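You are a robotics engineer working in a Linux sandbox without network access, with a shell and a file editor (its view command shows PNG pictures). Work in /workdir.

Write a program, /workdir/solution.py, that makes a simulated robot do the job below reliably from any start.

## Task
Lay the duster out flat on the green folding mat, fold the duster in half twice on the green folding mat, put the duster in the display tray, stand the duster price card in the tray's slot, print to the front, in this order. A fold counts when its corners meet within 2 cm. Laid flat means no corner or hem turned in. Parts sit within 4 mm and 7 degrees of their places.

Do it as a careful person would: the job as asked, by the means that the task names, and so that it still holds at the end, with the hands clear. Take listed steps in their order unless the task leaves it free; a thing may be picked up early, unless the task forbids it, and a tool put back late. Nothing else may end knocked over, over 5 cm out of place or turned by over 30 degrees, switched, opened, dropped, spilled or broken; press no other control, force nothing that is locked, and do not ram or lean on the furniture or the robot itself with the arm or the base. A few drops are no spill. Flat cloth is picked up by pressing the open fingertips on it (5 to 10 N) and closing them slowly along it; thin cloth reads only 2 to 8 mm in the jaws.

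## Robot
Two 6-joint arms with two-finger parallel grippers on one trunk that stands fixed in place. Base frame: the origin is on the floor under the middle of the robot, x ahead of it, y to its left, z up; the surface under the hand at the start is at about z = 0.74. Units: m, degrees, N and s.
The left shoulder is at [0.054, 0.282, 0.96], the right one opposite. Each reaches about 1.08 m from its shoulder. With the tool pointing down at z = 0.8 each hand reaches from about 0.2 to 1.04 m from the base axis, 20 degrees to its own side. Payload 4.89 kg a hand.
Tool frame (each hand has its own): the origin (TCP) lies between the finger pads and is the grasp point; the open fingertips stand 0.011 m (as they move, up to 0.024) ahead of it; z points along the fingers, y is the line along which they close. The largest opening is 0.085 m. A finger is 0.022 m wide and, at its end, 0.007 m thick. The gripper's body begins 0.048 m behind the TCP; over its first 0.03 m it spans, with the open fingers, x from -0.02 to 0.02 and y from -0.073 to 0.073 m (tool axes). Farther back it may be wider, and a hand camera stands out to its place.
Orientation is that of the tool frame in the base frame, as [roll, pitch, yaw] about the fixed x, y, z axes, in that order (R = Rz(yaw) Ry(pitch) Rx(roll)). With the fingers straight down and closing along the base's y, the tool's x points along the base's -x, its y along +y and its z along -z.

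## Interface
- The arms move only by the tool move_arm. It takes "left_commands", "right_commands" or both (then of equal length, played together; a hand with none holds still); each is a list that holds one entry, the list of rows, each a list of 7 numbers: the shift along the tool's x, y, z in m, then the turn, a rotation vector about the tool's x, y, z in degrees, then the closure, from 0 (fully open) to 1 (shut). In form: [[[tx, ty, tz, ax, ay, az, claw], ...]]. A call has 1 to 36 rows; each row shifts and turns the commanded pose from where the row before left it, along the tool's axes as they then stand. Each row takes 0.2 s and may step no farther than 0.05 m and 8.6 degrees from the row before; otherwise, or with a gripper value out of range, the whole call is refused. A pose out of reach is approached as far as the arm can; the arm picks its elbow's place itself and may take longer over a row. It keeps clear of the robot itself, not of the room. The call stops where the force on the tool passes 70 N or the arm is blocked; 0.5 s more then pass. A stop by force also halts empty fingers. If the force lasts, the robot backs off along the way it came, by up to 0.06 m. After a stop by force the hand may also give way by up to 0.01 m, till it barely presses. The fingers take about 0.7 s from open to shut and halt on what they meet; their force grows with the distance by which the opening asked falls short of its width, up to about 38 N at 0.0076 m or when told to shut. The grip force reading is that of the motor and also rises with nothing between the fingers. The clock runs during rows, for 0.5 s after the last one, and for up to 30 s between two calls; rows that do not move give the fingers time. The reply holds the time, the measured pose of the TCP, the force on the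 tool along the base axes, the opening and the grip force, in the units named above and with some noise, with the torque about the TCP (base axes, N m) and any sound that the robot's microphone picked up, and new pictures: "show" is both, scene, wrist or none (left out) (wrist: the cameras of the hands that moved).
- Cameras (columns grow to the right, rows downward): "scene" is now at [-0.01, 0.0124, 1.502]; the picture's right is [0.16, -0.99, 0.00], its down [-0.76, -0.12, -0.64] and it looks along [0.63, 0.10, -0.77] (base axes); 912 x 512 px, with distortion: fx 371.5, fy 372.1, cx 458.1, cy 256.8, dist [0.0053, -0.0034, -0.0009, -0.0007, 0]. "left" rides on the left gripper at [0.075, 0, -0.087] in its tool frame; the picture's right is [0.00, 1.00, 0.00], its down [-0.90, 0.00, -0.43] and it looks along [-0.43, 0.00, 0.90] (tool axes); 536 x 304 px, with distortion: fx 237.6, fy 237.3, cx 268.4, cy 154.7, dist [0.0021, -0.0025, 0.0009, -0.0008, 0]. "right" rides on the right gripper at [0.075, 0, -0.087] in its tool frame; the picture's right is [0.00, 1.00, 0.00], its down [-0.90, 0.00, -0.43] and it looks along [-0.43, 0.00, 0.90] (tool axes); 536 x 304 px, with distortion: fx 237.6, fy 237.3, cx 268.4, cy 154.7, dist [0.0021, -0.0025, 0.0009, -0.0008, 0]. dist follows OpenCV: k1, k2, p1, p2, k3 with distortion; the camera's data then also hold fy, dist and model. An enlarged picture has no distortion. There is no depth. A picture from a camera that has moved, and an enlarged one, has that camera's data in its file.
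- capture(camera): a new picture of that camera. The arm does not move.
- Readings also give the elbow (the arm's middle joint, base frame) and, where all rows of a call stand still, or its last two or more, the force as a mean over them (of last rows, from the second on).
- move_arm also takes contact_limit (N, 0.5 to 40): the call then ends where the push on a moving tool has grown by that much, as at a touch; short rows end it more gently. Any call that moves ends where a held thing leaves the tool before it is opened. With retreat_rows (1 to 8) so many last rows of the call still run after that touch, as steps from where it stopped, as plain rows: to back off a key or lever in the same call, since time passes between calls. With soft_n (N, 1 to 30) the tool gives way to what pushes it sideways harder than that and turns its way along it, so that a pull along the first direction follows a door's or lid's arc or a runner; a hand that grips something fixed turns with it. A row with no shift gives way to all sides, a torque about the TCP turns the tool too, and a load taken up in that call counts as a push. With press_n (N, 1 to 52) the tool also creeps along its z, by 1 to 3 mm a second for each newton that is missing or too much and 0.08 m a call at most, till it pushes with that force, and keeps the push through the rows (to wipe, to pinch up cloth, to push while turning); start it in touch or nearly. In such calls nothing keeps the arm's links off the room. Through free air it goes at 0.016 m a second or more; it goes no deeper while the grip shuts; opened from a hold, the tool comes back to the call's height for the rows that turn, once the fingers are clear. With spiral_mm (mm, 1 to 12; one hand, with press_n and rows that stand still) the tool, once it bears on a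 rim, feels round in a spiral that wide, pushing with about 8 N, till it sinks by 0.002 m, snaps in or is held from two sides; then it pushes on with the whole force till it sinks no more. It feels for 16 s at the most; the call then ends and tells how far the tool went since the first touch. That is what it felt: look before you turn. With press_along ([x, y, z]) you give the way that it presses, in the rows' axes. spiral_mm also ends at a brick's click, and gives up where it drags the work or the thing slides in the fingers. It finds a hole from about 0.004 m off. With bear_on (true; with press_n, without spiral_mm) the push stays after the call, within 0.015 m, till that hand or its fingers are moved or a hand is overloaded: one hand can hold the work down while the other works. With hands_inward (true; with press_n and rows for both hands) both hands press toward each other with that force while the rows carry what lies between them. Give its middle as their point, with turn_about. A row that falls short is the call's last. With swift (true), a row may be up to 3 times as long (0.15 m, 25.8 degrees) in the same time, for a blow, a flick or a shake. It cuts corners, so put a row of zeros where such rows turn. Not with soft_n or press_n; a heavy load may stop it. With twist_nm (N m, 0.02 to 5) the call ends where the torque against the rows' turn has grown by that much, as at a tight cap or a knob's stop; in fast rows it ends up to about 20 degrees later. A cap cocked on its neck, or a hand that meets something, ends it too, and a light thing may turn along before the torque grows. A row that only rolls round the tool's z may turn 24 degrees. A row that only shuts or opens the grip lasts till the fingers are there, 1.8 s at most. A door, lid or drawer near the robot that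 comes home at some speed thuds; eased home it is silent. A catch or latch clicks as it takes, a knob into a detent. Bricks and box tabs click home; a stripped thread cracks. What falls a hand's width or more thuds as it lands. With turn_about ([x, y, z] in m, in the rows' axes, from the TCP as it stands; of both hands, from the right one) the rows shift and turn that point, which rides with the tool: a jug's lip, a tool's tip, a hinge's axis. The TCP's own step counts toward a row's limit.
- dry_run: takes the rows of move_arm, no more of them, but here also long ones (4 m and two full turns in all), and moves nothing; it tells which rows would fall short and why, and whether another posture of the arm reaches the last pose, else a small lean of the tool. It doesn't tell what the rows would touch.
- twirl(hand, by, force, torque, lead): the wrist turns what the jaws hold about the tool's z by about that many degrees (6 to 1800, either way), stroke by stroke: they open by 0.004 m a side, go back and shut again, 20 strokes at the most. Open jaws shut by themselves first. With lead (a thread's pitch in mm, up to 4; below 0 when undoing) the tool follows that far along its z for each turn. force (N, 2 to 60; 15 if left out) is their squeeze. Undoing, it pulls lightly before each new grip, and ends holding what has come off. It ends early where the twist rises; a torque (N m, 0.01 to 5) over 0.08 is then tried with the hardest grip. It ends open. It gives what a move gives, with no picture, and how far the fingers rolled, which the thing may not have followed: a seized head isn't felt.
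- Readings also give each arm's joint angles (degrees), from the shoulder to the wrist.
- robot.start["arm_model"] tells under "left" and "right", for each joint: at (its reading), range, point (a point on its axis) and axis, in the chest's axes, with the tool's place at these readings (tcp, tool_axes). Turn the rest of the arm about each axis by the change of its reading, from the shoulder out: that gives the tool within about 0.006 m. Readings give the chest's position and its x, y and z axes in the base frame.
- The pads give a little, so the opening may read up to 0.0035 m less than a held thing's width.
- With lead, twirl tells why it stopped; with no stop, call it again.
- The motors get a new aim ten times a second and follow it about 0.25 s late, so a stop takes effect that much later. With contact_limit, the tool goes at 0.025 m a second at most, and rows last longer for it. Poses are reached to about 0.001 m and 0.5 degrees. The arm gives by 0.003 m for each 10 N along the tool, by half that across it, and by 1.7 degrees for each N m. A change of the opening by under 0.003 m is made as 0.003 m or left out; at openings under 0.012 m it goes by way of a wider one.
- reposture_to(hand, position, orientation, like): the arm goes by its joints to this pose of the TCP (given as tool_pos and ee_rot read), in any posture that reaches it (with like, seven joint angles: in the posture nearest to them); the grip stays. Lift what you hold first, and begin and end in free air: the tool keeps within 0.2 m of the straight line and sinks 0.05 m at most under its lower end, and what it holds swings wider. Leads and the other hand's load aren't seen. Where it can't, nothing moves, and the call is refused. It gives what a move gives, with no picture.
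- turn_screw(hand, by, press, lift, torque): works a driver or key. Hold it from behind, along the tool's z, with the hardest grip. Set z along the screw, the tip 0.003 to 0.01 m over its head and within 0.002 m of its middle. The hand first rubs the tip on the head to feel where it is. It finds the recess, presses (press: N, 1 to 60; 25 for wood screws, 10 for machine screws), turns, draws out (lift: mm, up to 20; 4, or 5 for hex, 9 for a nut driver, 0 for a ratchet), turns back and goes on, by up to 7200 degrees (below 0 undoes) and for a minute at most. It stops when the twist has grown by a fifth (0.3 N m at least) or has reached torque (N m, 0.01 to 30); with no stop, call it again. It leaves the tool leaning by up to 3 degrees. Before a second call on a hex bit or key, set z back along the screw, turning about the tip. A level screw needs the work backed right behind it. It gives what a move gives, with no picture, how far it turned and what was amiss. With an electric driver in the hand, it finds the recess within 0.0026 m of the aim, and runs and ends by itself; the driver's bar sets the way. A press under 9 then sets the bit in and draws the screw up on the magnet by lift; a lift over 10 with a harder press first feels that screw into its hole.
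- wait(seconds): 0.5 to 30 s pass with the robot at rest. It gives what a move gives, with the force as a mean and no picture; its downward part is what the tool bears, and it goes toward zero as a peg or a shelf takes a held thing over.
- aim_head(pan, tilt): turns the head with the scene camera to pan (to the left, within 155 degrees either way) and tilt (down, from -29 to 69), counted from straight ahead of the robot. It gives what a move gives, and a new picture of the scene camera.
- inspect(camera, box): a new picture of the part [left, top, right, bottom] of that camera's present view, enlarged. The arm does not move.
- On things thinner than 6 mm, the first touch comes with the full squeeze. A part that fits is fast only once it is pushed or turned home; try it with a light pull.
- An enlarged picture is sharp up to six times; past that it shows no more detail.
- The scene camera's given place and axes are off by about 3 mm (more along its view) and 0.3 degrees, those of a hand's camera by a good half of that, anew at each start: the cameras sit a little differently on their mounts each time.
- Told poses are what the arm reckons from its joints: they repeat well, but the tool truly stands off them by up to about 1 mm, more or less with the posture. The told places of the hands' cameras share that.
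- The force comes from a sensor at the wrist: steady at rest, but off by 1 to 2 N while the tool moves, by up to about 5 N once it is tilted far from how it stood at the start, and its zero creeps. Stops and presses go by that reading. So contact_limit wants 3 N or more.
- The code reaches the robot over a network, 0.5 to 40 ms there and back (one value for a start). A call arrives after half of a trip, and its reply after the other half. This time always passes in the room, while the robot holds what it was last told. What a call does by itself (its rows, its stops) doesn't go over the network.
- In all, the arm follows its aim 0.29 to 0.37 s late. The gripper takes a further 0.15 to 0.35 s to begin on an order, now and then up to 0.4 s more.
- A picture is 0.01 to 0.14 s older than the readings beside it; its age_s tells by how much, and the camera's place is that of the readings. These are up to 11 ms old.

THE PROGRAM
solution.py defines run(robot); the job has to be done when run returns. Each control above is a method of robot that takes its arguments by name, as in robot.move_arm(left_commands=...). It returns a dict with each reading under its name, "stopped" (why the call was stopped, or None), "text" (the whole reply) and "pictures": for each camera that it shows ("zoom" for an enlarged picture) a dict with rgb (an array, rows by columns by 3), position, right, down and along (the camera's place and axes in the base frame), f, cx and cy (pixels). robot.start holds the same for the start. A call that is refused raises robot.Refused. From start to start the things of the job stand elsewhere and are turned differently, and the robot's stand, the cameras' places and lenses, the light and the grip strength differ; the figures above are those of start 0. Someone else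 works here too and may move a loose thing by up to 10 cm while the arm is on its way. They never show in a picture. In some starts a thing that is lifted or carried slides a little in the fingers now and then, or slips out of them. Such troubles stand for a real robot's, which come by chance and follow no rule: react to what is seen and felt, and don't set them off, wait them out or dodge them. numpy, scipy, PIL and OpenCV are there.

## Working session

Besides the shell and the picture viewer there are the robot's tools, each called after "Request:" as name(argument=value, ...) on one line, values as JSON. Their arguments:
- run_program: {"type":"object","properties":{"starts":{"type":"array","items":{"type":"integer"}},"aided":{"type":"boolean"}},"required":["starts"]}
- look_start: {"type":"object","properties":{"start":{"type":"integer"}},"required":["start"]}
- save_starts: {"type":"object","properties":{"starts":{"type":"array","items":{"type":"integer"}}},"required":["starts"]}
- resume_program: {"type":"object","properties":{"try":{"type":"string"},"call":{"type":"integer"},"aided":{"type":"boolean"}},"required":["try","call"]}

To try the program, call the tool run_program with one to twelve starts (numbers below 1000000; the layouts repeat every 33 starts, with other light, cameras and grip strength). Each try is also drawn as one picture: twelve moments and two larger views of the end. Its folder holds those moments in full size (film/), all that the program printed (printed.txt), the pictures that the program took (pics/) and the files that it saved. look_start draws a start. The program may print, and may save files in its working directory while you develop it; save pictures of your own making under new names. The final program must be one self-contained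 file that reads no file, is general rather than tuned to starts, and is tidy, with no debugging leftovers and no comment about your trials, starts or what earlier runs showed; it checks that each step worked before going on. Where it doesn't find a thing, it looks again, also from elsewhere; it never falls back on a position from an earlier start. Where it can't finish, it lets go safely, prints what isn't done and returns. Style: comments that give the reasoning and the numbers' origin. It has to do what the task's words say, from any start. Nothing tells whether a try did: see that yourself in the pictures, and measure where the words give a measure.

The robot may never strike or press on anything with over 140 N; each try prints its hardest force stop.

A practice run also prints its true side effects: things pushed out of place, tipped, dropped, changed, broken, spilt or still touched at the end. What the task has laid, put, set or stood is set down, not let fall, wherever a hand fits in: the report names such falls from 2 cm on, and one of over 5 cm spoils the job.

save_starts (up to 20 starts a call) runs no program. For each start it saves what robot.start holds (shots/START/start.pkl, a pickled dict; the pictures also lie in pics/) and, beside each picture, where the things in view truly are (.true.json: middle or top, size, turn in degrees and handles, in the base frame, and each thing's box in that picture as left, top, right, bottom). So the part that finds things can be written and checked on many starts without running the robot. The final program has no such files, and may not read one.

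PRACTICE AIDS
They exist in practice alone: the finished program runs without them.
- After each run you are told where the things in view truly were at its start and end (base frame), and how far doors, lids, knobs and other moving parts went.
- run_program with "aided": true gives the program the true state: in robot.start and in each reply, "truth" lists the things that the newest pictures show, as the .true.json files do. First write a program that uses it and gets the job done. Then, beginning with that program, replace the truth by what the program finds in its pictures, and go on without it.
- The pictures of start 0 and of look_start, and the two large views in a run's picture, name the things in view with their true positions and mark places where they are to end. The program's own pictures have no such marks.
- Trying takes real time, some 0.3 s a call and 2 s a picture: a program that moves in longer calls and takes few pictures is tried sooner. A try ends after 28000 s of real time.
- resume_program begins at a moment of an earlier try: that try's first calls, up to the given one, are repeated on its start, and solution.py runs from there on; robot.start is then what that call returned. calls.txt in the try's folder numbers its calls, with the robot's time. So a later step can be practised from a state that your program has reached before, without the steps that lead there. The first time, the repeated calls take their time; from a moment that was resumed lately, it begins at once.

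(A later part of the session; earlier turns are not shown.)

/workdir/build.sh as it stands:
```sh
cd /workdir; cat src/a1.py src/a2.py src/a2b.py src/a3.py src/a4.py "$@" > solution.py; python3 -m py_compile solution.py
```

```bash
cd /workdir; cat src/a3.py src/a4.py
```

```text
DUSTER = 0.317       # its side; the red check has a pitch of a fifth of that and begins half a pitch in
CLOTH = 0.002        # the height of one layer
Corner = namedtuple('Corner', 'at inward merit')


def line_through(places):
    """A point of the best line, its direction from the first place to the last, and the scatter about it."""
    middle = places.mean(0)
    _, spread, directions = np.linalg.svd(places - middle, full_matrices=False)
    return middle, directions[0] * np.sign(directions[0] @ (places[-1] - places[0])), spread[1] / len(places) ** 0.5


class Duster:
    """The duster as one patch shows it."""

    def __init__(self, patch, mask):
        self.patch, self.mask = patch, mask
        self.stripes = patch.stripes() * ndimage.binary_erosion(mask, iterations=2)
        self.cells = patch.places[mask]
        self.middle, self.area = self.cells.mean(0), mask.sum() * patch.pitch ** 2
        rim = ndimage.gaussian_filter1d(patch.outline(mask), 1.5, axis=0, mode='wrap')
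        way = np.r_[0, np.cumsum(np.linalg.norm(np.diff(rim, axis=0), axis=1))]
        self.rim = np.stack([np.interp(np.arange(0, way[-1], 0.002), way, c) for c in rim.T], 1)     # every 2 mm

    def inward(self, place, radius=0.04):
        near = np.linalg.norm(self.cells - place, axis=1) < radius
        return unit(level(self.cells[near].mean(0) - place))

    def corner(self, k):
        """A true corner is square, has straight hems, and a red line crosses each hem half a pitch from it."""
        tip = self.rim[k]
        hems = [line_through(self.rim.take(k + side * np.arange(3, 21), axis=0, mode='wrap')) for side in (-1, 1)]
        a, b = hems[0][1], hems[1][1]
        angle = np.degrees(np.arccos(np.clip(a @ b, -1, 1)))
        blunt = max(abs(across(d) @ (tip - p)) for p, d, _ in hems)
        shape = np.exp(-((angle - 92) / 35) ** 2 - ((hems[0][2] + hems[1][2]) / 0.003) ** 2 - (blunt / 0.007) ** 2)
        reach, run = np.linspace(0.026, 0.038, 13)[:, None, None], np.linspace(0.005, 0.04, 18)[:, None]
        check = min(self.patch.sample(self.stripes, tip + reach * p + run * q).mean(1).max() for p, q in ((a, b), (b, a)))
        return Corner(tip, self.inward(tip), shape * (0.4 + 0.6 * min(check / 0.08, 1)))

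    def corners(self):
        """Every place where the outline juts out, with its merit (0 to 1) as a corner of the cloth."""
        jut = np.linalg.norm(self.rim - (np.roll(self.rim, 10, 0) + np.roll(self.rim, -10, 0)) / 2, axis=1)
        outside = self.patch.sample(ndimage.uniform_filter(self.mask.astype(float), int(0.03 / self.patch.pitch)), self.rim) < 0.46
        peaks = (jut == ndimage.maximum_filter1d(jut, 17, mode='wrap')) & (jut > 0.004) & outside
        return [self.corner(k) for k in np.flatnonzero(peaks)]

    def handles(self):
        """The two places, from left to right, that are most likely the ends of one hem."""
        def worth(pair):
            a, b = pair
            span, line = norm(b.at - a.at), unit(b.at - a.at)
            one_sided = abs(np.sign((self.cells - a.at) @ across(line)).mean())
            return (a.merit + b.merit + 0.4 * one_sided + 8 * min(span, 0.3) - 30 * max(span - DUSTER - 0.02, 0)
                    - 1.5 * (1 - line[0]))
        corners = self.corners()
        return max(((a, b) for a in corners for b in corners if b.at[0] > a.at[0]), key=worth)

    def offset(self, view, place):
        """How far outline and check round place lie, in a close view, from where they were seen; None if gone."""
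        close = Patch([view], point(*place[:2], CLOTH), 0.05)
        cloth = ndimage.binary_closing(np.pad(close.yellowish(), 3, 'edge'), iterations=2)[3:-3, 3:-3]
        now = np.dstack([cloth, 2 * close.stripes() * cloth]).astype(np.float32)
        then = np.dstack([self.patch.sample(image, close.places) for image in (self.mask, 2 * self.stripes)])
        now, then = (cv2.GaussianBlur(image, (0, 0), 1.5) for image in (now, then))
        play = 16       # mm
        misfit = cv2.matchTemplate(now, then[play:-play, play:-play], cv2.TM_SQDIFF) / (101 - 2 * play) ** 2
        shifts = np.moveaxis(np.mgrid[-play:play + 1, -play:play + 1], 0, -1)[..., ::-1]
        best = np.unravel_index(np.argmin(misfit + 1e-5 * (shifts ** 2).sum(-1)), misfit.shape)
        print('  offset', shifts[best], round(float(misfit[best]), 3))  #D
        return shifts[best] @ close.steps if misfit[best] < 0.1 else None


def find_duster(patch):
    mask = patch.piece(patch.yellowish(), 0.004, 0.67, 0.93)
    return None if mask is None else Duster(patch, mask)


# ---------------------------------------------------------------- looking round, and the hands' basic moves

Grasp = namedtuple('Grasp', 'spot heading lean swing', defaults=(ZERO, 0.))


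def pair(middle, line, span):
    """Two places on a line that runs from the left hand to the right one."""
    return {h: middle + SIDE[h] * line * span / 2 for h in HANDS}


class Hands(Arms):
    def __init__(self, robot):
        super().__init__(robot)
        self.tray = self.stand = None
        self.mount = {}      # each hand's camera in its tool frame
        for h in HANDS:
            view = View(robot.start['pictures'][h], self)
            view.eye, view.axes = (view.eye - self.at(h)) @ self.tool(h), view.axes @ self.tool(h)
            self.mount[h] = view

    def zoom(self, hand, places):
        """An enlarged view of these places from the hand's camera."""
        camera = self.mount[hand]
        at = camera.pixels((np.asarray(places) - self.at(hand)) @ self.tool(hand))
        size = np.array(camera.rgb.shape[1::-1])
        low = np.clip(at.min(0), 0, size - 20)
        high = np.clip(at.max(0), low + 20, size)
        picture = self.robot.inspect(camera=hand, box=[int(x) for x in (*low, *high)])['pictures']['zoom']
        keep(self, picture)  #D
        return View(picture, self)

    def shown(self, hand):
        keep(self, self.now['pictures'][hand])  #D
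        return View(self.now['pictures'][hand], self)

    def set_frame(self, middle, turn):
        self.origin = self.origin + self.frame @ middle
        self.frame = self.frame @ Rotation.from_euler('z', turn, degrees=True).as_matrix()

    def find_work(self):
        """Sets the work frame on the mat: x toward the tray, y away from the table's front."""
        picture = self.robot.start['pictures']['scene']
        for pan in (0, -35, 35, -70, 70, None):
            mat = find_mat(View(picture, self), point(0.65, 0), (0.6, 1.0))
            if mat or pan is None:
                break
            # The hands may be in the way, so they are drawn back before the head looks round.
            self.move({h: [Pose(point(0.35, -SIDE[h] * 0.5, 0.35), -SIDE[h] * 30)] for h in HANDS})
            picture = self.robot.aim_head(pan=pan, tilt=45)['pictures']['scene']
        if not mat:
            raise Setback('the green mat is nowhere to be seen')
        self.set_frame(*mat)
        self.near, self.far = sorted(HANDS, key=lambda h: norm(self.base(h)))
        self.look_out(show='wrist')
        mat = find_mat(self.shown(self.near), ZERO, 0.5)
        print('mat', mat)  #D
        if mat and norm(mat[0]) < 0.03:
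            self.set_frame(*mat)

    def facing(self, hand, place):
        """The side of the mat that the hand looks along when it looks away from its shoulder."""
        return 90 * round(bearing(place - self.base(hand)) / 90)

    def look_out(self, **options):
        """One hand goes high over the mat and the other over the tray's side of it, leaning clear of the first."""
        mat, side = point(0, 0.01), point(0.33, 0.07)
        lean = ZERO if self.far == 'right' else 25 * Y
        self.move({self.near: [self.gaze(self.near, mat, 0.58, self.facing(self.near, mat))],
                   self.far: [self.gaze(self.far, side, 0.48, self.facing(self.far, side), lean)]},
                  opening=JAW, rest=1, **options)

    def survey(self):
        """Finds the duster, and notes where tray and card stand are now."""
        self.look_out()
        beside = [self.zoom(self.far, box((0.12, 0.5), (-0.25, 0.35), (0,)))]
        self.tray = find_tray(beside, point(0.33, 0)) or self.tray
        self.stand = find_stand(beside, point(0.33, 0.1)) or self.stand
        # Two halves, one after the other along the picture's short side, give about 1 mm a pixel.
        along = toward(self.facing(self.near, ZERO))
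        views = [self.zoom(self.near, placed(box(part, (-0.25, 0.25), (0,)), Thing(ZERO, bearing(along))))
                 for part in ((-0.24, 0.04), (0.03, 0.33))]
        duster = find_duster(Patch(views, point(0, 0.03, CLOTH), 0.32))
        seen(self, duster, views)  #D
        if duster is None:
            raise Setback('the duster is not on the mat')
        return duster

    def clearance(self, pose, opening):
        """The hand's distance from tray, card and stand, and from the goods beyond the mat's other side."""
        middles, radii = hand_balls(pose, opening)
        blocks = [(Thing(point(-0.46, 0), 0), point(0.2, 0.6, 0.11))]
        if self.tray:
            slot = Thing(placed(SLOT_BACK * Y, self.tray), self.tray.turn)
            blocks += [(Thing(placed(0.108 * toward(a), self.tray), self.tray.turn + a), point(0.003, 0.11, RIM))
                       for a in (0, 90, 180, 270)] + [(slot, point(0.055, 0.006, SLOT_TOP))]
        if self.stand:
            blocks += [(self.stand, point(0.06, 0.025, STAND_TOP)), (self.stand, point(0.05, 0.003, CARD_TOP))]
        gaps = []
        for thing, half in blocks:
            along = toward(thing.turn)
            outside = np.abs((middles - thing.at) @ np.array([along, across(along), UP]).T) - half
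            gaps.append((np.linalg.norm(outside.clip(0), axis=1) - radii).min())
        return min(gaps)

    def stance(self, hand, grasp, opening, play=0):
        """The pose for a grasp: either way round, turned by up to play and tilted as reach and neighbours ask."""
        options = []
        for turn in np.arange(-play, play + 1, 15):
            for heading in (grasp.heading + turn, grasp.heading + turn + 180):
                for tilt in (0, 10, -10, 20, -20, 30, -30):
                    try:
                        pose = self.reach(hand, grasp.spot, heading, grasp.lean + tilt * toward(heading), opening,
                                          square=opening > 0, most=45)
                    except Setback:
                        continue
                    twist, gap = self.twist(hand, pose), self.clearance(pose, opening)
                    if max(abs(twist), abs(twist + grasp.swing - turn)) < 155 and gap > -0.002:
                        cost = (norm(pose.lean - grasp.lean) + 0.6 * abs(turn) + 3000 * max(0.008 - gap, 0)
                                + 0.02 * abs(twist - self.twist(hand, self.pose(hand))))
                        options.append((cost, len(options), pose))
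        if not options:
            raise Setback(f'the {hand} hand cannot get at the duster there')
        return min(options)[2]

    def close_in(self, duster, spots, poses, opening):
        """Hovers over the spots and looks: gives the poses as the close views correct them."""
        self.move({h: [self.reach(h, spots[h] - 0.1 * axes(p)[:, 2] + 0.01 * UP, *p[1:], opening, most=70)]
                   for h, p in poses.items()}, opening=opening, rest=1, show='wrist')
        offsets = {h: duster.offset(self.shown(h), spots[h]) for h in poses}
        if any(offset is None for offset in offsets.values()):
            raise Setback('the duster no longer lies where it was seen')
        return {h: shifted(poses[h], offsets[h]) for h in poses}

    def touch_down(self, poses, opening):
        """The last rows are short, as the arm cuts corners and the cloth may lie higher than thought."""
        if not self.move({h: [shifted(p, z * UP) for z in (0.03, 0.01, 0)] for h, p in poses.items()}, opening=opening):
            raise Setback('a hand did not get down to the duster')

    def squeeze(self, hands, opening, force):
        """Presses the open fingertips on, shuts them in 2 s and lifts a little; gives the hands that hold nothing."""
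        stopped = self.grip(hands, [opening] * 5 + list(np.linspace(opening, 0, 11)[1:]) + [0] * 3, press_n=force)
        for _ in range(2):      # a pleat that gives way between the pads ends the call early
            if stopped or max(self.width(h) for h in hands) > 0.012:
                stopped = self.grip(hands, [0] * 6, press_n=force)
        self.rise(hands, 0.012) or self.rise(hands, 0.008)
        print(' squeeze', [self.width(h) for h in hands])  #D
        return [h for h in hands if not self.holds(h)]

    def pinch(self, duster, grasps, opening, force, play=0):
        """Pinches the duster up at each grasp. After a miss the hand tries wider and farther in."""
        poses = {h: self.stance(h, grasp, opening, play) for h, grasp in grasps.items()}
        print(' stance', *[(h, round(p.heading), p.lean[:2].round()) for h, p in poses.items()])  #D
        poses = self.close_in(duster, {h: grasp.spot for h, grasp in grasps.items()}, poses, opening)
        for _ in range(3):
            self.touch_down(poses, opening)
            empty = self.squeeze(list(poses), opening, force)
            if not empty:
                return
            poses = {h: shifted(poses[h], 0.01 * toward(grasps[h].heading) + 0.004 * UP) for h in empty}
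            opening = min(opening + 0.01, 0.075)
        raise Setback('the duster could not be pinched up')

    def carry(self, stations, headings, leans=None, step=0.035, **options):
        """Takes the holding hands' fingertips through stations, each a place for every hand."""
        ways = {h: [self.reach(h, station[h], headings[h], leans[h] if leans else ZERO) for station in stations]
                for h in headings}
        arrived = self.move(ways, step, **options)
        if not all(self.holds(h) for h in headings):
            raise Setback('the duster slipped from the fingers')
        if not arrived:
            raise Setback('the hands could not follow their way')

    def tauten(self, tension, most):
        """Moves the hands apart till the cloth between them pulls with tension; gives their distance.

        It begins slack, which gives the force readings' zero."""
        line = unit(level(self.tips('right') - self.tips('left')))
        zero, pull = (self.force('left') - self.force('right')) @ line / 2, 0.
        for _ in range(16):
            span = (self.tips('right') - self.tips('left')) @ line
            if abs(pull - tension) < 0.8 or (pull < tension and span > most):
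                break
            more = 0.012 if pull < 0.4 else 0.004 if pull < tension else -min(0.001 * (2 + pull - tension), 0.01)
            self.move({h: [shifted(self.pose(h), SIDE[h] * line * more / 2)] for h in HANDS}, rest=2)
            pull = (self.force('left') - self.force('right')) @ line / 2 - zero
            trace.append(f'{span + more:.3f}:{pull:.1f}')  #D
        print(' taut', round(zero, 1), *trace); trace.clear()  #D
        return span

    def let_go(self, hands, opening):
        self.grip(hands, [opening] * 3)
        self.rise(hands, 0.09)

    def stroke(self, poses, ways, force, opening=0.):
        """Presses the fingertips on the cloth and draws them along ways, at 0.03 m a second."""
        self.touch_down(poses, opening)
        count = int(max(norm(way) for way in ways.values()) / 0.006) + 2
        rows = {}
        for h, way in ways.items():
            shift = way @ self.tool(h)
            # Rows that all but stand still give the pressure time to build, and the arm time to arrive.
            rows[h] = [[*step, 0, 0, 0, 1 - opening / JAW] for step in
                       [unit(shift) * 0.0002] * 5 + [shift / count] * count + [unit(shift) * 0.0002] * 2]
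        self.send(rows, press_n=force)
        self.rise(poses, 0.05)
```

```bash
cd /workdir; cat dev/log.py dev/c3.py dev/c3a.py dev/c3b.py dev/v4.py; ls runs | tail -5
```

```text
import builtins, time, pickle, traceback
np.set_printoptions(precision=3, suppress=True, linewidth=200)
trace = []; STORE = []; TRUTH = {}; T0 = time.time()
def print(*a):
    with open('log.txt', 'a') as f: builtins.print(*a, file=f)
def truth(rep):
    t = rep.get('truth') or []
    if isinstance(t, dict): t = t['things']
    return {x['name']: x for x in t}
class Spy:
    def __init__(s, r): s.r = r; s.start = r.start; s.Refused = r.Refused; s.calls = 0; TRUTH.update(truth(r.start))
    def __getattr__(s, n):
        def call(**k):
            rep = getattr(s.r, n)(**k); s.calls += 1; TRUTH.update(truth(rep)); return rep
        return call
def keep(s, pic, tag=''):
    STORE.append(dict(pic=pic, frame=(s.origin, s.frame), truth=dict(TRUTH), t=s.now['t'], tag=tag, now={k: v for k, v in s.now.items() if k not in ('pictures', 'truth', 'text')}))
def seen(s, d, views):
    for k in (1, 2): STORE[-k]['tag'] = 'survey%d' % (2 - k)
    STORE[-3]['tag'] = 'beside'
    t = TRUTH.get('duster'); out = []
    if t:
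        o = s.local(t['own_corners']); out = ['open', t['lies_open'], 'top', round(t['top_z'] - 0.742, 3), *(o * 1000).round().astype(int), (np.linalg.norm(o - np.roll(o, 1, 0), axis=1) * 1000).round().astype(int)]
    print('SURVEY', len(STORE), 'call', s.robot.calls, 't', s.now['t'], 'area', d and round(d.area / DUSTER ** 2, 3), *out)
def finish(s):
    pickle.dump(STORE, open('data.pkl', 'wb')); print('END t', s.now['t'], 'real', round(time.time() - T0))
class Job(Hands):
    def lay(self, duster, ends, du=0., vend=0.135, T=2.5, inset=0.016):
        a, b = ends; ahead = Y
        grasps = {}
        for h, c in zip(HANDS, ends):
            swing = wrap(bearing(-ahead - SIDE[h] * X) - bearing(c.inward))
            grasps[h] = Grasp(c.at + inset * c.inward, bearing(c.inward), ZERO, swing)
        print('LAY', a.at, round(a.merit, 2), b.at, round(b.merit, 2))
        self.pinch(duster, grasps, 0.065, 5, play=30)
        now = {h: self.pose(h).heading for h in HANDS}
        end = {h: grasps[h].heading + grasps[h].swing + 180 * round(wrap(now[h] - grasps[h].heading) / 180) for h in HANDS}
        span = min(norm(self.tips('right') - self.tips('left')) - 0.005, 0.27)
        self.carry([{h: self.tips(h) + 0.06 * UP for h in HANDS}], now)
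        at = lambda v, z: pair(v * ahead + z * UP + du * X, X, span)
        self.carry([at(-0.05, 0.33), at(-0.28, 0.35)], end, step=0.04, rest=2)
        span = self.tauten(T, 0.32)
        self.carry([at(-0.28, 0.06), at(-0.15, 0.03)], end, step=0.04)
        self.carry([at(vend - 0.03, 0.025), at(vend, 0.002)], end, {h: ahead * 30 for h in HANDS}, step=0.03)
        self.let_go(HANDS, 0.05)
    def finger(self, h, spot, way, opening=0.):
        far = max(spot, spot + way, key=lambda p: norm(level(p - self.base(h))))
        p = self.stance(h, Grasp(far, self.pose(h).heading), opening, 45)
        return shifted(p, spot - far)
    def drag(self, spots, ways, force=4):
        poses = {h: self.finger(h, level(spots[h]) + 0.003 * UP, ways[h]) for h in spots}
        self.move({h: [self.reach(h, level(spots[h]) + 0.07 * UP, *p[1:])] for h, p in poses.items()}, opening=0)
        self.stroke(poses, ways, force)
    def pin(self, h, spot):
        p = self.finger(h, level(spot) + 0.003 * UP, ZERO)
        self.move({h: [shifted(p, 0.07 * UP)]}, opening=0); self.touch_down({h: p}, 0)
        self.grip([h], [0] * 6, press_n=10, bear_on=True)
def ends_at(d, sign):
    cs = d.corners()
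    return [max(cs, key=lambda c: c.at @ point(SIDE[h], sign) + 0.03 * c.merit) for h in HANDS]
def run(robot):
    s = Job(Spy(robot))
    try:
        s.find_work(); d = s.survey(); go(s, d)
    except Exception as e:
        print('FAIL', traceback.format_exc()[-300:])
    finish(s)
def go(s, d):
    s.lay(d, d.handles(), du=-0.015, vend=0.17); d = s.survey()
    f = dict(zip(HANDS, ends_at(d, -1))); line = unit(f['right'].at - f['left'].at); back = across(line)
    s.drag({h: f[h].at + 0.06 * back - SIDE[h] * line * 0.03 for h in HANDS}, {h: -0.07 * back for h in HANDS}); d = s.survey()
    fr = ends_at(d, -1)[1].at; br = ends_at(d, 1)[1].at; e = unit(br - fr); n = -across(e)
    s.drag({'left': fr + 0.06 * e - 0.025 * n, 'right': br - 0.05 * e - 0.025 * n}, {h: 0.05 * n for h in HANDS}); d = s.survey()
    bl, br = [c.at for c in ends_at(d, 1)]; m = d.middle
    s.move({'left': [s.reach('left', point(-0.12, 0.05, 0.15), 135)]}); s.pin('right', m + point(0.11, -0.06))
    for tgt in (bl, (bl + br) / 2 - 0.04 * X):
        u = unit(level(tgt - m)); s.drag({'left': tgt - 0.09 * u}, {'left': 0.13 * u}, 3)
    s.rise(['right'], 0.08); s.pin('left', m + point(-0.11, -0.06))
    u = unit(level(br - m)); s.drag({'right': br - 0.09 * u}, {'right': 0.12 * u}, 3); s.rise(['left'], 0.08); d = s.survey()
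def go(s, d):
    s.lay(d, d.handles()); d = s.survey()
    s.lay(d, ends_at(d, -1)); d = s.survey()
    s.lay(d, ends_at(d, -1)); d = s.survey()
from v2 import *
def store(d): return pickle.load(open(d+'/data.pkl','rb')) if os.path.exists(d+'/data.pkl') else []
def surveys(d):
    S=store(d); out=[]
    for k,e in enumerate(S):
        if e['tag']=='survey0':
            F=Fr(e['frame']); out.append(([View(e['pic'],F),View(S[k+1]['pic'],F)],S[k+1]['truth'].get('duster'),F,e['t']))
    return out
def plain(v,t,F,half=0.21,pitch=0.0016,c=ZERO):
    P=Patch(v,point(c[0],c[1],0.002),half,pitch,X,-Y); im=np.ascontiguousarray(np.clip(P.rgb[...,::-1]*1.3,0,255).astype(np.uint8))
    px=lambda q:tuple(int(round(x)) for x in (q-P.corner)@np.linalg.pinv(P.steps))
    if t:
        for k,p in enumerate(F.local(t['own_corners'])): cv2.circle(im,px(v[0].moved(p,0.002*UP,UP)),4,(255,0,0) if p[2]<0.006 else (0,0,255),1)
    return im
if __name__=='__main__':
    n=sys.argv[1]; ks=[int(x) for x in sys.argv[2].split(',')] if sys.argv[2]!='all' else None; cols=int(sys.argv[3]); sel=[int(x) for x in sys.argv[4].split(',')] if len(sys.argv)>4 and sys.argv[4]!='all' else None
    pitch=float(sys.argv[5]) if len(sys.argv)>5 else 0.0016
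    ims=[];nm=[]
    for d in runs(n):
        s=int(d.split('start')[-1])
        if sel and s not in sel: continue
        Q=surveys(d)
        for k in (ks or range(len(Q))):
            if -len(Q)<=k<len(Q): v,t,F,tt=Q[k]; ims.append(plain(v,t,F,pitch=pitch)); nm.append(f'{s}/{k} '+(str(t['lies_open']) if t else ''))
            else: ims.append(np.zeros((10,10,3),np.uint8)); nm.append('')
    mont(ims,cols,'/workdir/view/v.png',nm)
030_start17
030_start32
030_start4
030_start5
030_start9
```

```bash
cd /workdir; wc -l dev/d3.py dev/d7.py dev/e18.py dev/c1.py dev/c2.py; cat dev/d3.py dev/d7.py dev/e18.py
```

```text
   62 dev/d3.py
   43 dev/d7.py
   31 dev/e18.py
   47 dev/c1.py
   35 dev/c2.py
  218 total
class Dev3(Dev2):
    def take(s,P,heads,op=0.065,F=5,tilt=0,end=None,again=None):
        todo=list(P); P=dict(P); out={}
        for k in range(3):
            for h in todo:
                out[h]=s.reach(h,s.F(P[h],0.002),s.head(h,P[h],heads[h],end and end[h]),toward(heads[h])*tilt,op,square=True)
                if out[h] is None: raise Stop('reach')
            up=lambda h,z:out[h]._replace(at=out[h].at+z*UP)
            s.move({h:[up(h,0.08 if k==0 else 0.03),up(h,0.025),up(h,0.008),up(h,0)] for h in todo},opening=op)
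            st=s.grip(todo,[op]*4+list(np.linspace(op,0,9)[1:])+[0]*4,press_n=F)
            for j in range(2):
                if st or max(s.width(h) for h in todo)>0.009: st=s.grip(todo,[0]*6,press_n=F)
            s.move({h:[s.raised(h,0.012)] for h in todo})
            print('take',k,[s.width(h) for h in HANDS])
            todo=[h for h in todo if not s.holds(h)]
            if not todo: return {h:out[h].heading for h in P}
            op=max(op,0.075)
            for h in todo: P[h]=P[h]+toward(heads[h])*0.012
        raise Stop('grip')
    def flat(s,du=0.0):
        eu,ev=s.eu,s.ev; s.lay(roll=30,du=du); s.oc=s.true(); back=0.045
        inw={h:bearing(ev-SIDE[h]*eu) for h in HANDS}
        oc=s.oc; P={h:oc[i]+(ev*0.03-SIDE[h]*eu*0.02) for h,i in(('left',0),('right',1))}
        s.wipe(P,{h:P[h]-ev*back+SIDE[h]*eu*0.004 for h in HANDS},inw); s.oc=s.true()
        oc=s.oc; P={h:oc[i]-(ev+SIDE[h]*eu)*0.009 for h,i in(('left',3),('right',2))}
        s.wipe(P,{h:P[h]+ev*(back-0.02)+SIDE[h]*eu*0.008 for h in HANDS},{h:bearing(-ev-SIDE[h]*eu) for h in HANDS}); s.park(); s.snap('ears')
    def true(s):
        s.snap('.'); return s.oc
    def flip(s,src,dst,z=0.006,vee=0,short=0.06,d=0.019,T=1.2,drag=None,side=0,back=0,tilt=0):
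        src={h:s.F(src[h]) for h in HANDS}; D0=dst() 
        n=unit(src['right']-src['left']); e=np.cross(UP,n); sg=np.sign(e@(D0['left']-src['left'])); e=e*sg; hd={h:bearing(e-SIDE[h]*n) for h in HANDS}
        got=s.take({h:src[h]+toward(hd[h])*d for h in HANDS},hd,tilt=max(tilt,vee*1.4))
        c0=s.F((s.tips('left')+s.tips('right'))/2); w=np.linalg.norm(s.tips('left')-s.tips('right'))
        def way(cs,w,nn,lean):
            ways={h:[s.reach(h,s.pair(c,w,nn)[h],got[h]+wrap(bearing(nn)-bearing(n)),lean[h]) for c in cs] for h in HANDS}
            if any(p is None for w in ways.values() for p in w): raise Stop('carry reach')
            return ways
        l0={h:-SIDE[h]*n*vee for h in HANDS}
        if drag is None: s.move(way([c0+e*x+zz*UP for x,zz in((0.025,0.04),(0.075,0.09),(0.12,0.10))],w,n,l0),step=0.025,carrying=True)
        else:
            n1=s.ev; s.move(way([c0+0.05*UP,(c0+drag)/2+0.04*UP],w,n,l0),step=0.025,carrying=True)
            w=s.taut2(T,w+0.015); s.move(way([drag],w,n1,l0),step=0.02,carrying=True); s.snap('hang')
        w=s.taut2(T,w+0.015); dst={h:s.F(p) for h,p in dst().items()}
        n2=unit(dst['right']-dst['left']); e2=np.cross(UP,n2)*sg; c1=(dst['left']+dst['right'])/2-e2*short+n2*side
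        if not all(s.holds(h) for h in HANDS): raise Stop('slip')
        s.move(way([c1-e2*x+(z+zz)*UP for x,zz in((0.115,0.095),(0.07,0.045),(0.025,0.01),(0,0))],w,n2,{h:-SIDE[h]*n2*vee-e2*back for h in HANDS}),step=0.02,carrying=True,rest=1)
        print('hands',*[(s.U(s.tips(h))*1000).round() for h in HANDS],[s.width(h) for h in HANDS])
        s.grip(HANDS,[0.04]*3)
        s.move({h:[s.raised(h,0.1)] for h in HANDS}); s.park()
    def nudge(s,P,G,heads,F,vee=0,n=None):
        a={}
        for h in P:
            hd=s.head(h,P[h],heads[h]); far=max(P[h],P[h]+G[h],key=lambda p:np.linalg.norm(level(p-s.base[h])))
            r=s.reach(h,s.F(far),hd,-SIDE[h]*n*vee if vee else np.zeros(3))
            if r is None: raise Stop('wipe reach')
            a[h]=on_tips(s.F(P[h],0.006),hd,r.lean)
        s.move({h:[a[h]._replace(at=a[h].at+z*UP) for z in(0.06,0.02,0.006,0)] for h in P},opening=0)
        k=int(max(np.linalg.norm(level(G[h])) for h in P)/0.005)+2; rows={}
        for h in P:
            d=s.tool(h).T@level(G[h]); e=unit(d+1e-6)*0.0002
            rows[h]=[[*e,0,0,0,1]]*5+[[*(d/k),0,0,0,1]]*k+[[*e,0,0,0,1]]*2
        s.send(rows,press_n=F); s.move({h:[s.raised(h,0.07)] for h in P}); s.park()
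class Dev7(Dev6):
    def drape(s,c,e,w,n,got,leans,z0=0.,op=0.04,low=0.008,roll=0):
        at=lambda x,z:s.pair(c+e*x+(z+z0)*UP,w,n)
        s.carry([at(0.01,0.155),at(0.05,0.115),at(0.11,0.06)],got,leans,step=0.02)
        s.carry([at(0.155,0.022),at(0.178,low)],got,{h:leans[h]+e*roll for h in HANDS},step=0.02)
        s.grip(HANDS,[op]*3); s.move({h:[s.raised(h,0.1)] for h in HANDS}); s.park()
    def mid1(s,stag,op=0.055,F=7,d=0.014,u0=-0.01,vc=-0.02,T=2,roll=15):
        eu,ev=s.eu,s.ev; oc=s.oc; a=(oc[0]+oc[3])/2; b=(oc[1]+oc[2])/2; n=unit(level(b-a)); hd={h:bearing(-SIDE[h]*n) for h in HANDS}
        end={h:bearing(-SIDE[h]*ev) for h in HANDS}; off=np.cross(UP,n)*stag/2
        got=s.take({'left':a+n*d+off,'right':b-n*d+off},hd,op=op,F=F,end=end); w=np.linalg.norm(s.tips('left')-s.tips('right')); c=s.F((a+b)/2)
        s.carry([s.pair(c+0.185*UP,w,n)],got,step=0.025); w=s.taut2(T,w+0.02); turn=wrap(bearing(ev)-bearing(n)); c1=s.W(u0,vc)
        ways={h:[s.reach(h,s.pair(c+(c1-c)*t+0.185*UP,w,spin(n,turn*t))[h],got[h]+turn*t) for t in np.linspace(0,1,7)[1:]] for h in HANDS}
        s.move(ways,step=0.025,carrying=True,rest=3); got={h:got[h]+turn for h in HANDS}; w=s.taut2(T,w+0.01)
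        s.drape(c1,eu,w,ev,got,{h:0*eu for h in HANDS},roll=-roll); s.snap('fold1'); s.gaps((3,0),(2,1))
    def pinch2(s,spec,F):
        # spec: hand -> (point, heading, lean, opening, shift while closing)
        out={}
        for h,(P,hd,le,op,sh,z) in spec.items():
            out[h]=on_tips(s.F(P,z),s.head(h,P,hd),le,op)
        up=lambda h,z:out[h]._replace(at=out[h].at+z*UP)
        s.move({h:[up(h,0.08)] for h in spec})
        s.send({h:[[0]*6+[1-spec[h][3]/JAW]]*2 for h in spec})
        s.move({h:[up(h,0.025),up(h,0.008),up(h,0)] for h in spec})
        rows={}
        for h,(P,hd,le,op,sh,z) in spec.items():
            d=s.tool(h).T@sh/10; w=lambda k:np.array([0.0003*(-1)**k,0,0])
            rows[h]=[[*w(k),0,0,0,1-op/JAW] for k in range(6)]+[[*(w(k)+d*(k>0)),0,0,0,1-op*max(0,1-(k+1)/10)/JAW] for k in range(11)]+[[*w(k+1),0,0,0,1] for k in range(3)]
        st=s.send(rows,press_n=F)
        if st or max(s.width(h) for h in spec)>0.016: print('again',st,[s.width(h) for h in spec]); s.grip(list(spec),[0]*6,press_n=F)
        w0=[s.width(h) for h in spec]; z=[round(float(s.U(s.tips(h))[2]),4) for h in spec]
        s.move({h:[s.raised(h,0.012)] for h in spec}); print('pinch2',w0,z,[s.width(h) for h in spec])
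        if not all(s.holds(h) for h in spec): raise Stop('pinch2')
        return {h:out[h].heading for h in spec}
    def card(s):
        h='right'; s.move({h:[on_tips(s.W(0.3,0.1,0.2),bearing(-s.eu))]},opening=0.03,show='wrist')
        c=truth(s.now)['duster price card']; ce=np.array(c['centre']); t=truth(robot0.start)['tray']; slot=np.array(t['top'])+s.ev*0.115; slot[2]=0.79
        top=np.array([ce[0],ce[1],0.818]); hd=c['yaw']+180; p=on_tips(top-0.02*UP,hd)
        s.move({h:[p._replace(at=p.at+0.05*UP)]},show='wrist',rest=2); s.move({h:[p]},step=0.02); s.grip([h],[0.015,0.005,0,0,0]); print('card',s.width(h),s.force(h))
        s.move({h:[s.raised(h,0.07)]},step=0.015,carrying=True,show='wrist',rest=2); print('lifted',s.width(h),s.force(h),truth(s.now).get('duster price card'))
        q=on_tips(slot+0.052*UP,bearing(-s.eu)); s.move({h:[q._replace(at=q.at+0.025*UP),q._replace(at=q.at+0.006*UP)]},step=0.02,carrying=True,show='wrist',rest=2)
        s.robot.inspect(camera=h,box=[168,40,368,240]); print('over',truth(s.now).get('duster price card'),slot)
        s.move({h:[q._replace(at=q.at-0.04*UP)]},step=0.003,contact_limit=4,carrying=True,show='wrist'); print('depth',round(q.at[2]-s.at(h)[2],4),s.force(h),s.now['stopped'])
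        s.grip([h],[0.02]*3); s.move({h:[s.raised(h,0.08)]},show='wrist',rest=2); print('end',truth(s.now).get('duster price card'))
V=[(12,20,5,0.055,7),(12,10,4,0.055,7),(12,30,6,0.055,7),(16,20,7,0.055,7),(16,10,5,0.055,7),(16,0,-9,0.055,7),
   (8,20,3,0.055,7),(20,20,8,0.055,7),(12,20,5,0.045,10),(16,20,7,0.065,7),(24,10,2,0.055,7),(12,20,7,0.055,4)]
def go(s,k):
    eu,ev=s.eu,s.ev; stag,a,e_,op,F=V[k]; print(k,V[k],'re',k%3)
    s.flat(); s.mid1(0,roll=20)
    oc=s.oc; A=(oc[0]+oc[1])/2; B=(oc[2]+oc[3])/2; m=unit(level(oc[1]+oc[2]-oc[0]-oc[3])); n=-np.cross(UP,m)
    g=n*(stag/1000-(B-A)@n); s.slide({'left':[B+n*0.022,B+n*0.022+g]},{'left':bearing(n)},F=3,z=0.005,opening=op,pace=0.003); s.park(); s.snap('stag'); s.gaps((3,0),(2,1))
    oc=s.oc; A=(oc[0]+oc[1])/2; apex=0.158+(stag/2000 if k%2 else 0)
    L=(A+n*(e_/1000+0.011*np.cos(np.radians(a))),bearing(n),n*a,op,0*n,0.002); ar=20 if a<15 else 10
    got=s.pinch2({'left':L,'right':(A+n*(apex-0.018),bearing(-n),-n*ar,0.055,0*n,0.005)},F)
    w=np.linalg.norm(s.tips('left')-s.tips('right')); c=s.F((s.tips('left')+s.tips('right'))/2); le={'left':n*max(a,14),'right':-n*14}
    s.carry([s.pair(c+0.06*UP,w,n)],got,le,step=0.02,show='wrist'); w=s.taut2(1.2,w+0.015)
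    c1=s.W(s.U(c)[0],0.085); s.carry([s.pair(c+0.185*UP,w,n),s.pair(c1+0.185*UP,w,eu)],got,le,step=0.025,rest=3); s.snap('hang'); print('w',round(w,3),[s.width(h) for h in HANDS])
    s.drape(c1,-ev,w,eu,got,le,low=0.012,roll=-20); s.snap('fold2'); s.gaps((3,0),(2,0),(1,0))
    if s.spread()>0.05: return
    a=s.hull(-eu-ev); b=s.hull(eu-ev); cs=np.array(s.d['corners']); print('hull',s.U(a),s.U(b)); P={'left':a,'right':b}; r=k%3; le={h:-SIDE[h]*eu*14 for h in HANDS}
    if r==0: spec={h:(P[h]-SIDE[h]*eu*0.02+ev*0.0,bearing(-SIDE[h]*eu),le[h]+ev*10,0.045,ev*0.022,0.004) for h in HANDS}
    if r==1: spec={h:(P[h]+unit(ev-SIDE[h]*eu)*0.022,bearing(ev-SIDE[h]*eu),unit(ev-SIDE[h]*eu)*12,0.075,0*ev,0.004) for h in HANDS}
    if r==2: spec={h:(P[h]-SIDE[h]*eu*0.02+ev*0.008,bearing(-SIDE[h]*eu),le[h]+ev*15,0.045,0*ev,0.004) for h in HANDS}
    got=s.pinch2(spec,7)
    w=np.linalg.norm(s.tips('left')-s.tips('right')); c=s.F((s.tips('left')+s.tips('right'))/2); c1=s.W(0.339,0.035)
    s.carry([s.pair(c+ev*x+z*UP,w) for x,z in((0.03,0.08),(0.08,0.16),(0.1,0.22))]+[s.pair(c1-ev*0.02+0.22*UP,w)],got,le,step=0.025); w=s.taut2(1,w+0.01); s.snap('lifted',s.W(0.3,0))
    s.carry([s.pair(c1-ev*0.01+0.17*UP,w)],got,le,step=0.02)
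    s.drape(c1,-ev,w,eu,got,le,low=0.014,op=0.03); s.snap('tray',s.W(0.3,0)); s.gaps((3,0),(2,0),(1,0))
def run(robot):
    global robot0; robot0=robot
    s=Dev7(robot); t=time.time(); k=variant(robot)
    try: go(s,k)
    except Stop as e:
        print('STOPPED',e); s.grip(HANDS,[0.04]*3); s.move({h:[s.raised(h,0.1)] for h in HANDS}); s.park(); s.snap('end')
    print('t',s.now['t'],'real',round(time.time()-t))
```

```bash
cd /workdir; sh build.sh dev/log.py dev/c3.py dev/c3b.py
```

```text
(no output)
```

Request:
run_program(starts=[4,9,21,23,30,32,11,5], aided=true)

```text
start 4: the program ran to its end; ended at 48 s after 30 calls; force stops 0; side effects: none; picture: runs/031_start4/film.png
truly, at the start (base frame, m): duster middle [0.746, 0.137, 0.761], its own corners [[0.751, 0.217, 0.744], [0.653, 0.128, 0.759], [0.66, 0.037, 0.743], [0.793, 0.139, 0.772]], 36% lying open; green folding mat top [0.741, 0.171, 0.742], turned -135.0 degrees; tray top [0.462, -0.03, 0.744], turned -135.0 degrees; duster price card middle [0.693, -0.192, 0.782], turned -100.0 degrees; display tray middle [0.466, -0.035, 0.765], turned -135.0 degrees; travel bottle middle [0.858, 0.457, 0.793], turned -163.0 degrees; card stand middle [0.694, -0.192, 0.752], turned -100.0 degrees; travel bottle middle [0.9, 0.521, 0.793], turned -150.0 degrees; price ticket middle [0.946, 0.412, 0.808], turned -135.0 degrees
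truly, at the end (base frame, m): duster middle [0.639, 0.365, 0.649], its own corners [[0.708, 0.4, 0.597], [0.609, 0.367, 0.442], [0.493, 0.253, 0.688], [0.649, 0.392, 0.749]], 17% lying open; green folding mat top [0.741, 0.171, 0.742], turned -135.0 degrees; tray top [0.462, -0.03, 0.744], turned -135.0 degrees; duster price card middle [0.693, -0.192, 0.782], turned -100.0 degrees; travel bottle middle [0.858, 0.457, 0.793], turned -163.0 degrees; display tray middle [0.466, -0.035, 0.765], turned -135.0 degrees; travel bottle middle [0.9, 0.521, 0.793], turned -150.0 degrees; card stand middle [0.694, -0.192, 0.752], turned -100.0 degrees; counter rack middle [1.137, 0.525, 0.79], turned -135.0 degrees; price ticket middle [1.128, 0.594, 0.808], turned -135.0 degrees

start 9: the program ran to its end; ended at 133 s after 62 calls; force stops 0; side effects: none; picture: runs/031_start9/film.png
truly, at the start (base frame, m): duster middle [0.786, 0.053, 0.762], its own corners [[0.772, 0.133, 0.743], [0.695, 0.051, 0.743], [0.746, -0.084, 0.743], [0.783, 0.116, 0.786]], 31% lying open; green folding mat top [0.741, 0.171, 0.742], turned -135.0 degrees; tray top [0.462, -0.03, 0.744], turned -135.0 degrees; duster price card middle [0.704, -0.18, 0.782], turned -134.0 degrees; card stand middle [0.705, -0.181, 0.752], turned -134.0 degrees; display tray middle [0.466, -0.035, 0.765], turned -135.0 degrees; travel bottle middle [0.858, 0.457, 0.793], turned -163.0 degrees; price ticket middle [0.946, 0.412, 0.808], turned -135.0 degrees
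truly, at the end (base frame, m): duster middle [0.753, 0.164, 0.745], its own corners [[0.769, 0.378, 0.747], [0.549, 0.153, 0.743], [0.717, -0.028, 0.743], [0.905, 0.206, 0.748]], 79% lying open; green folding mat top [0.741, 0.171, 0.742], turned -135.0 degrees; tray top [0.462, -0.03, 0.744], turned -135.0 degrees; duster price card middle [0.704, -0.18, 0.782], turned -134.0 degrees; display tray middle [0.466, -0.035, 0.765], turned -135.0 degrees; card stand middle [0.705, -0.181, 0.752], turned -134.0 degrees

start 21: the program ran to its end; ended at 126 s after 58 calls; force stops 0; side effects: none; picture: runs/031_start21/film.png
truly, at the start (base frame, m): duster middle [0.776, 0.111, 0.758], its own corners [[0.771, 0.201, 0.743], [0.69, 0.124, 0.743], [0.672, -0.011, 0.741], [0.883, 0.097, 0.767]], 34% lying open; green folding mat top [0.776, 0.206, 0.742], turned -135.0 degrees; tray top [0.497, 0.005, 0.744], turned -135.0 degrees; duster price card middle [0.808, -0.112, 0.782], turned -166.0 degrees; travel bottle middle [0.893, 0.493, 0.793], turned -163.0 degrees; price ticket middle [0.981, 0.447, 0.808], turned -135.0 degrees; travel bottle middle [0.936, 0.556, 0.793], turned -150.0 degrees; price ticket middle [1.042, 0.508, 0.808], turned -135.0 degrees; travel bottle middle [0.999, 0.599, 0.793], turned -95.0 degrees
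truly, at the end (base frame, m): duster middle [0.803, 0.218, 0.748], its own corners [[0.745, 0.332, 0.745], [0.601, 0.254, 0.743], [0.793, 0.021, 0.754], [0.934, 0.222, 0.762]], 63% lying open; green folding mat top [0.776, 0.206, 0.742], turned -135.0 degrees; tray top [0.497, 0.005, 0.744], turned -135.0 degrees; duster price card middle [0.808, -0.112, 0.782], turned -166.0 degrees; display tray middle [0.502, 0.001, 0.765], turned -135.0 degrees; card stand middle [0.808, -0.113, 0.752], turned -166.0 degrees

start 23: the program ran to its end; ended at 165 s after 65 calls; force stops 0; side effects: none; picture: runs/031_start23/film.png
truly, at the start (base frame, m): duster middle [0.77, 0.163, 0.761], its own corners [[0.779, 0.255, 0.743], [0.683, 0.187, 0.743], [0.677, 0.07, 0.743], [0.829, 0.189, 0.778]], 35% lying open; green folding mat top [0.741, 0.171, 0.742], turned -135.0 degrees; tray top [0.462, -0.03, 0.744], turned -135.0 degrees; duster price card middle [0.567, -0.178, 0.782], turned -133.0 degrees; card stand middle [0.568, -0.179, 0.752], turned -133.0 degrees; display tray middle [0.466, -0.035, 0.765], turned -135.0 degrees; travel bottle middle [0.858, 0.457, 0.793], turned -163.0 degrees
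truly, at the end (base frame, m): duster middle [0.739, 0.189, 0.744], its own corners [[0.759, 0.409, 0.749], [0.522, 0.198, 0.743], [0.742, -0.029, 0.75], [0.946, 0.167, 0.765]], 95% lying open; green folding mat top [0.741, 0.171, 0.742], turned -135.0 degrees; tray top [0.462, -0.03, 0.744], turned -135.0 degrees; duster price card middle [0.567, -0.178, 0.782], turned -133.0 degrees; card stand middle [0.568, -0.179, 0.752], turned -133.0 degrees; display tray middle [0.466, -0.035, 0.765], turned -135.0 degrees

start 30: the program ran to its end; ended at 134 s after 59 calls; force stops 0; side effects: none; picture: runs/031_start30/film.png
truly, at the start (base frame, m): duster middle [0.783, 0.081, 0.76], its own corners [[0.767, 0.168, 0.743], [0.692, 0.089, 0.743], [0.765, -0.044, 0.743], [0.815, 0.116, 0.774]], 36% lying open; green folding mat top [0.776, 0.136, 0.742], turned -135.0 degrees; tray top [0.497, -0.066, 0.744], turned -135.0 degrees; duster price card middle [0.641, -0.152, 0.782], turned -136.0 degrees; card stand middle [0.642, -0.153, 0.752], turned -136.0 degrees; display tray middle [0.502, -0.07, 0.765], turned -135.0 degrees
truly, at the end (base frame, m): duster middle [0.786, 0.104, 0.745], its own corners [[0.757, 0.318, 0.747], [0.583, 0.053, 0.743], [0.758, -0.056, 0.743], [0.971, 0.151, 0.743]], 82% lying open; green folding mat top [0.776, 0.136, 0.742], turned -135.0 degrees; tray top [0.497, -0.066, 0.744], turned -135.0 degrees; duster price card middle [0.641, -0.152, 0.782], turned -136.0 degrees; card stand middle [0.642, -0.153, 0.752], turned -136.0 degrees; display tray middle [0.502, -0.07, 0.765], turned -135.0 degrees

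start 32: the program ran to its end; ended at 110 s after 52 calls; force stops 0; side effects: none; picture: runs/031_start32/film.png
truly, at the start (base frame, m): duster middle [0.787, 0.13, 0.758], its own corners [[0.769, 0.211, 0.743], [0.7, 0.126, 0.743], [0.737, -0.011, 0.77], [0.886, 0.164, 0.743]], 37% lying open; green folding mat top [0.741, 0.171, 0.742], turned -135.0 degrees; tray top [0.462, -0.03, 0.744], turned -135.0 degrees; duster price card middle [0.65, -0.166, 0.782], turned -146.0 degrees; card stand middle [0.651, -0.167, 0.752], turned -146.0 degrees; display tray middle [0.466, -0.035, 0.765], turned -135.0 degrees; travel bottle middle [0.858, 0.457, 0.793], turned -163.0 degrees; price ticket middle [0.946, 0.412, 0.808], turned -135.0 degrees; travel bottle middle [0.9, 0.521, 0.793], turned -150.0 degrees; price ticket middle [1.007, 0.473, 0.808], turned -135.0 degrees
truly, at the end (base frame, m): duster middle [0.741, 0.148, 0.746], its own corners [[0.732, 0.365, 0.743], [0.537, 0.118, 0.743], [0.691, -0.021, 0.751], [0.918, 0.191, 0.749]], 77% lying open; green folding mat top [0.741, 0.171, 0.742], turned -135.0 degrees; tray top [0.462, -0.03, 0.744], turned -135.0 degrees; duster price card middle [0.65, -0.166, 0.782], turned -146.0 degrees; display tray middle [0.466, -0.035, 0.765], turned -135.0 degrees; card stand middle [0.651, -0.167, 0.752], turned -146.0 degrees

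start 11: the program ran to its end; ended at 175 s after 55 calls; force stops 0; side effects: none; picture: runs/031_start11/film.png
truly, at the start (base frame, m): duster middle [0.807, 0.164, 0.76], its own corners [[0.794, 0.245, 0.743], [0.729, 0.166, 0.778], [0.714, 0.036, 0.749], [0.913, 0.167, 0.743]], 32% lying open; green folding mat top [0.741, 0.171, 0.742], turned -135.0 degrees; tray top [0.462, -0.03, 0.744], turned -135.0 degrees; duster price card middle [0.619, -0.175, 0.782], turned -123.0 degrees; card stand middle [0.62, -0.176, 0.752], turned -123.0 degrees; display tray middle [0.466, -0.035, 0.765], turned -135.0 degrees; travel bottle middle [0.858, 0.457, 0.793], turned -163.0 degrees
truly, at the end (base frame, m): duster middle [0.764, 0.167, 0.746], its own corners [[0.761, 0.353, 0.743], [0.553, 0.183, 0.743], [0.72, -0.006, 0.75], [0.905, 0.191, 0.756]], 74% lying open; green folding mat top [0.741, 0.171, 0.742], turned -135.0 degrees; tray top [0.462, -0.03, 0.744], turned -135.0 degrees; duster price card middle [0.619, -0.175, 0.782], turned -123.0 degrees; card stand middle [0.62, -0.176, 0.752], turned -123.0 degrees; display tray middle [0.466, -0.035, 0.765], turned -135.0 degrees

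start 5: the program ran to its end; ended at 129 s after 55 calls; force stops 0; side effects: none; picture: runs/031_start5/film.png
truly, at the start (base frame, m): duster middle [0.819, 0.295, 0.759], its own corners [[0.809, 0.38, 0.743], [0.731, 0.296, 0.743], [0.758, 0.161, 0.743], [0.937, 0.325, 0.743]], 41% lying open; green folding mat top [0.741, 0.313, 0.742], turned -135.0 degrees; tray top [0.462, 0.111, 0.744], turned -135.0 degrees; duster price card middle [0.662, -0.053, 0.782], turned -164.0 degrees; card stand middle [0.662, -0.054, 0.752], turned -164.0 degrees; display tray middle [0.466, 0.107, 0.765], turned -135.0 degrees; travel bottle middle [0.858, 0.599, 0.793], turned -163.0 degrees; price ticket middle [0.946, 0.553, 0.808], turned -135.0 degrees; travel bottle middle [0.9, 0.663, 0.793], turned -150.0 degrees
truly, at the end (base frame, m): duster middle [0.787, 0.329, 0.745], its own corners [[0.831, 0.53, 0.741], [0.57, 0.352, 0.743], [0.788, 0.122, 0.746], [0.937, 0.321, 0.772]], 84% lying open; green folding mat top [0.741, 0.313, 0.742], turned -135.0 degrees; tray top [0.462, 0.111, 0.744], turned -135.0 degrees; duster price card middle [0.662, -0.053, 0.782], turned -164.0 degrees; display tray middle [0.466, 0.107, 0.765], turned -135.0 degrees; card stand middle [0.662, -0.054, 0.752], turned -164.0 degrees
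```

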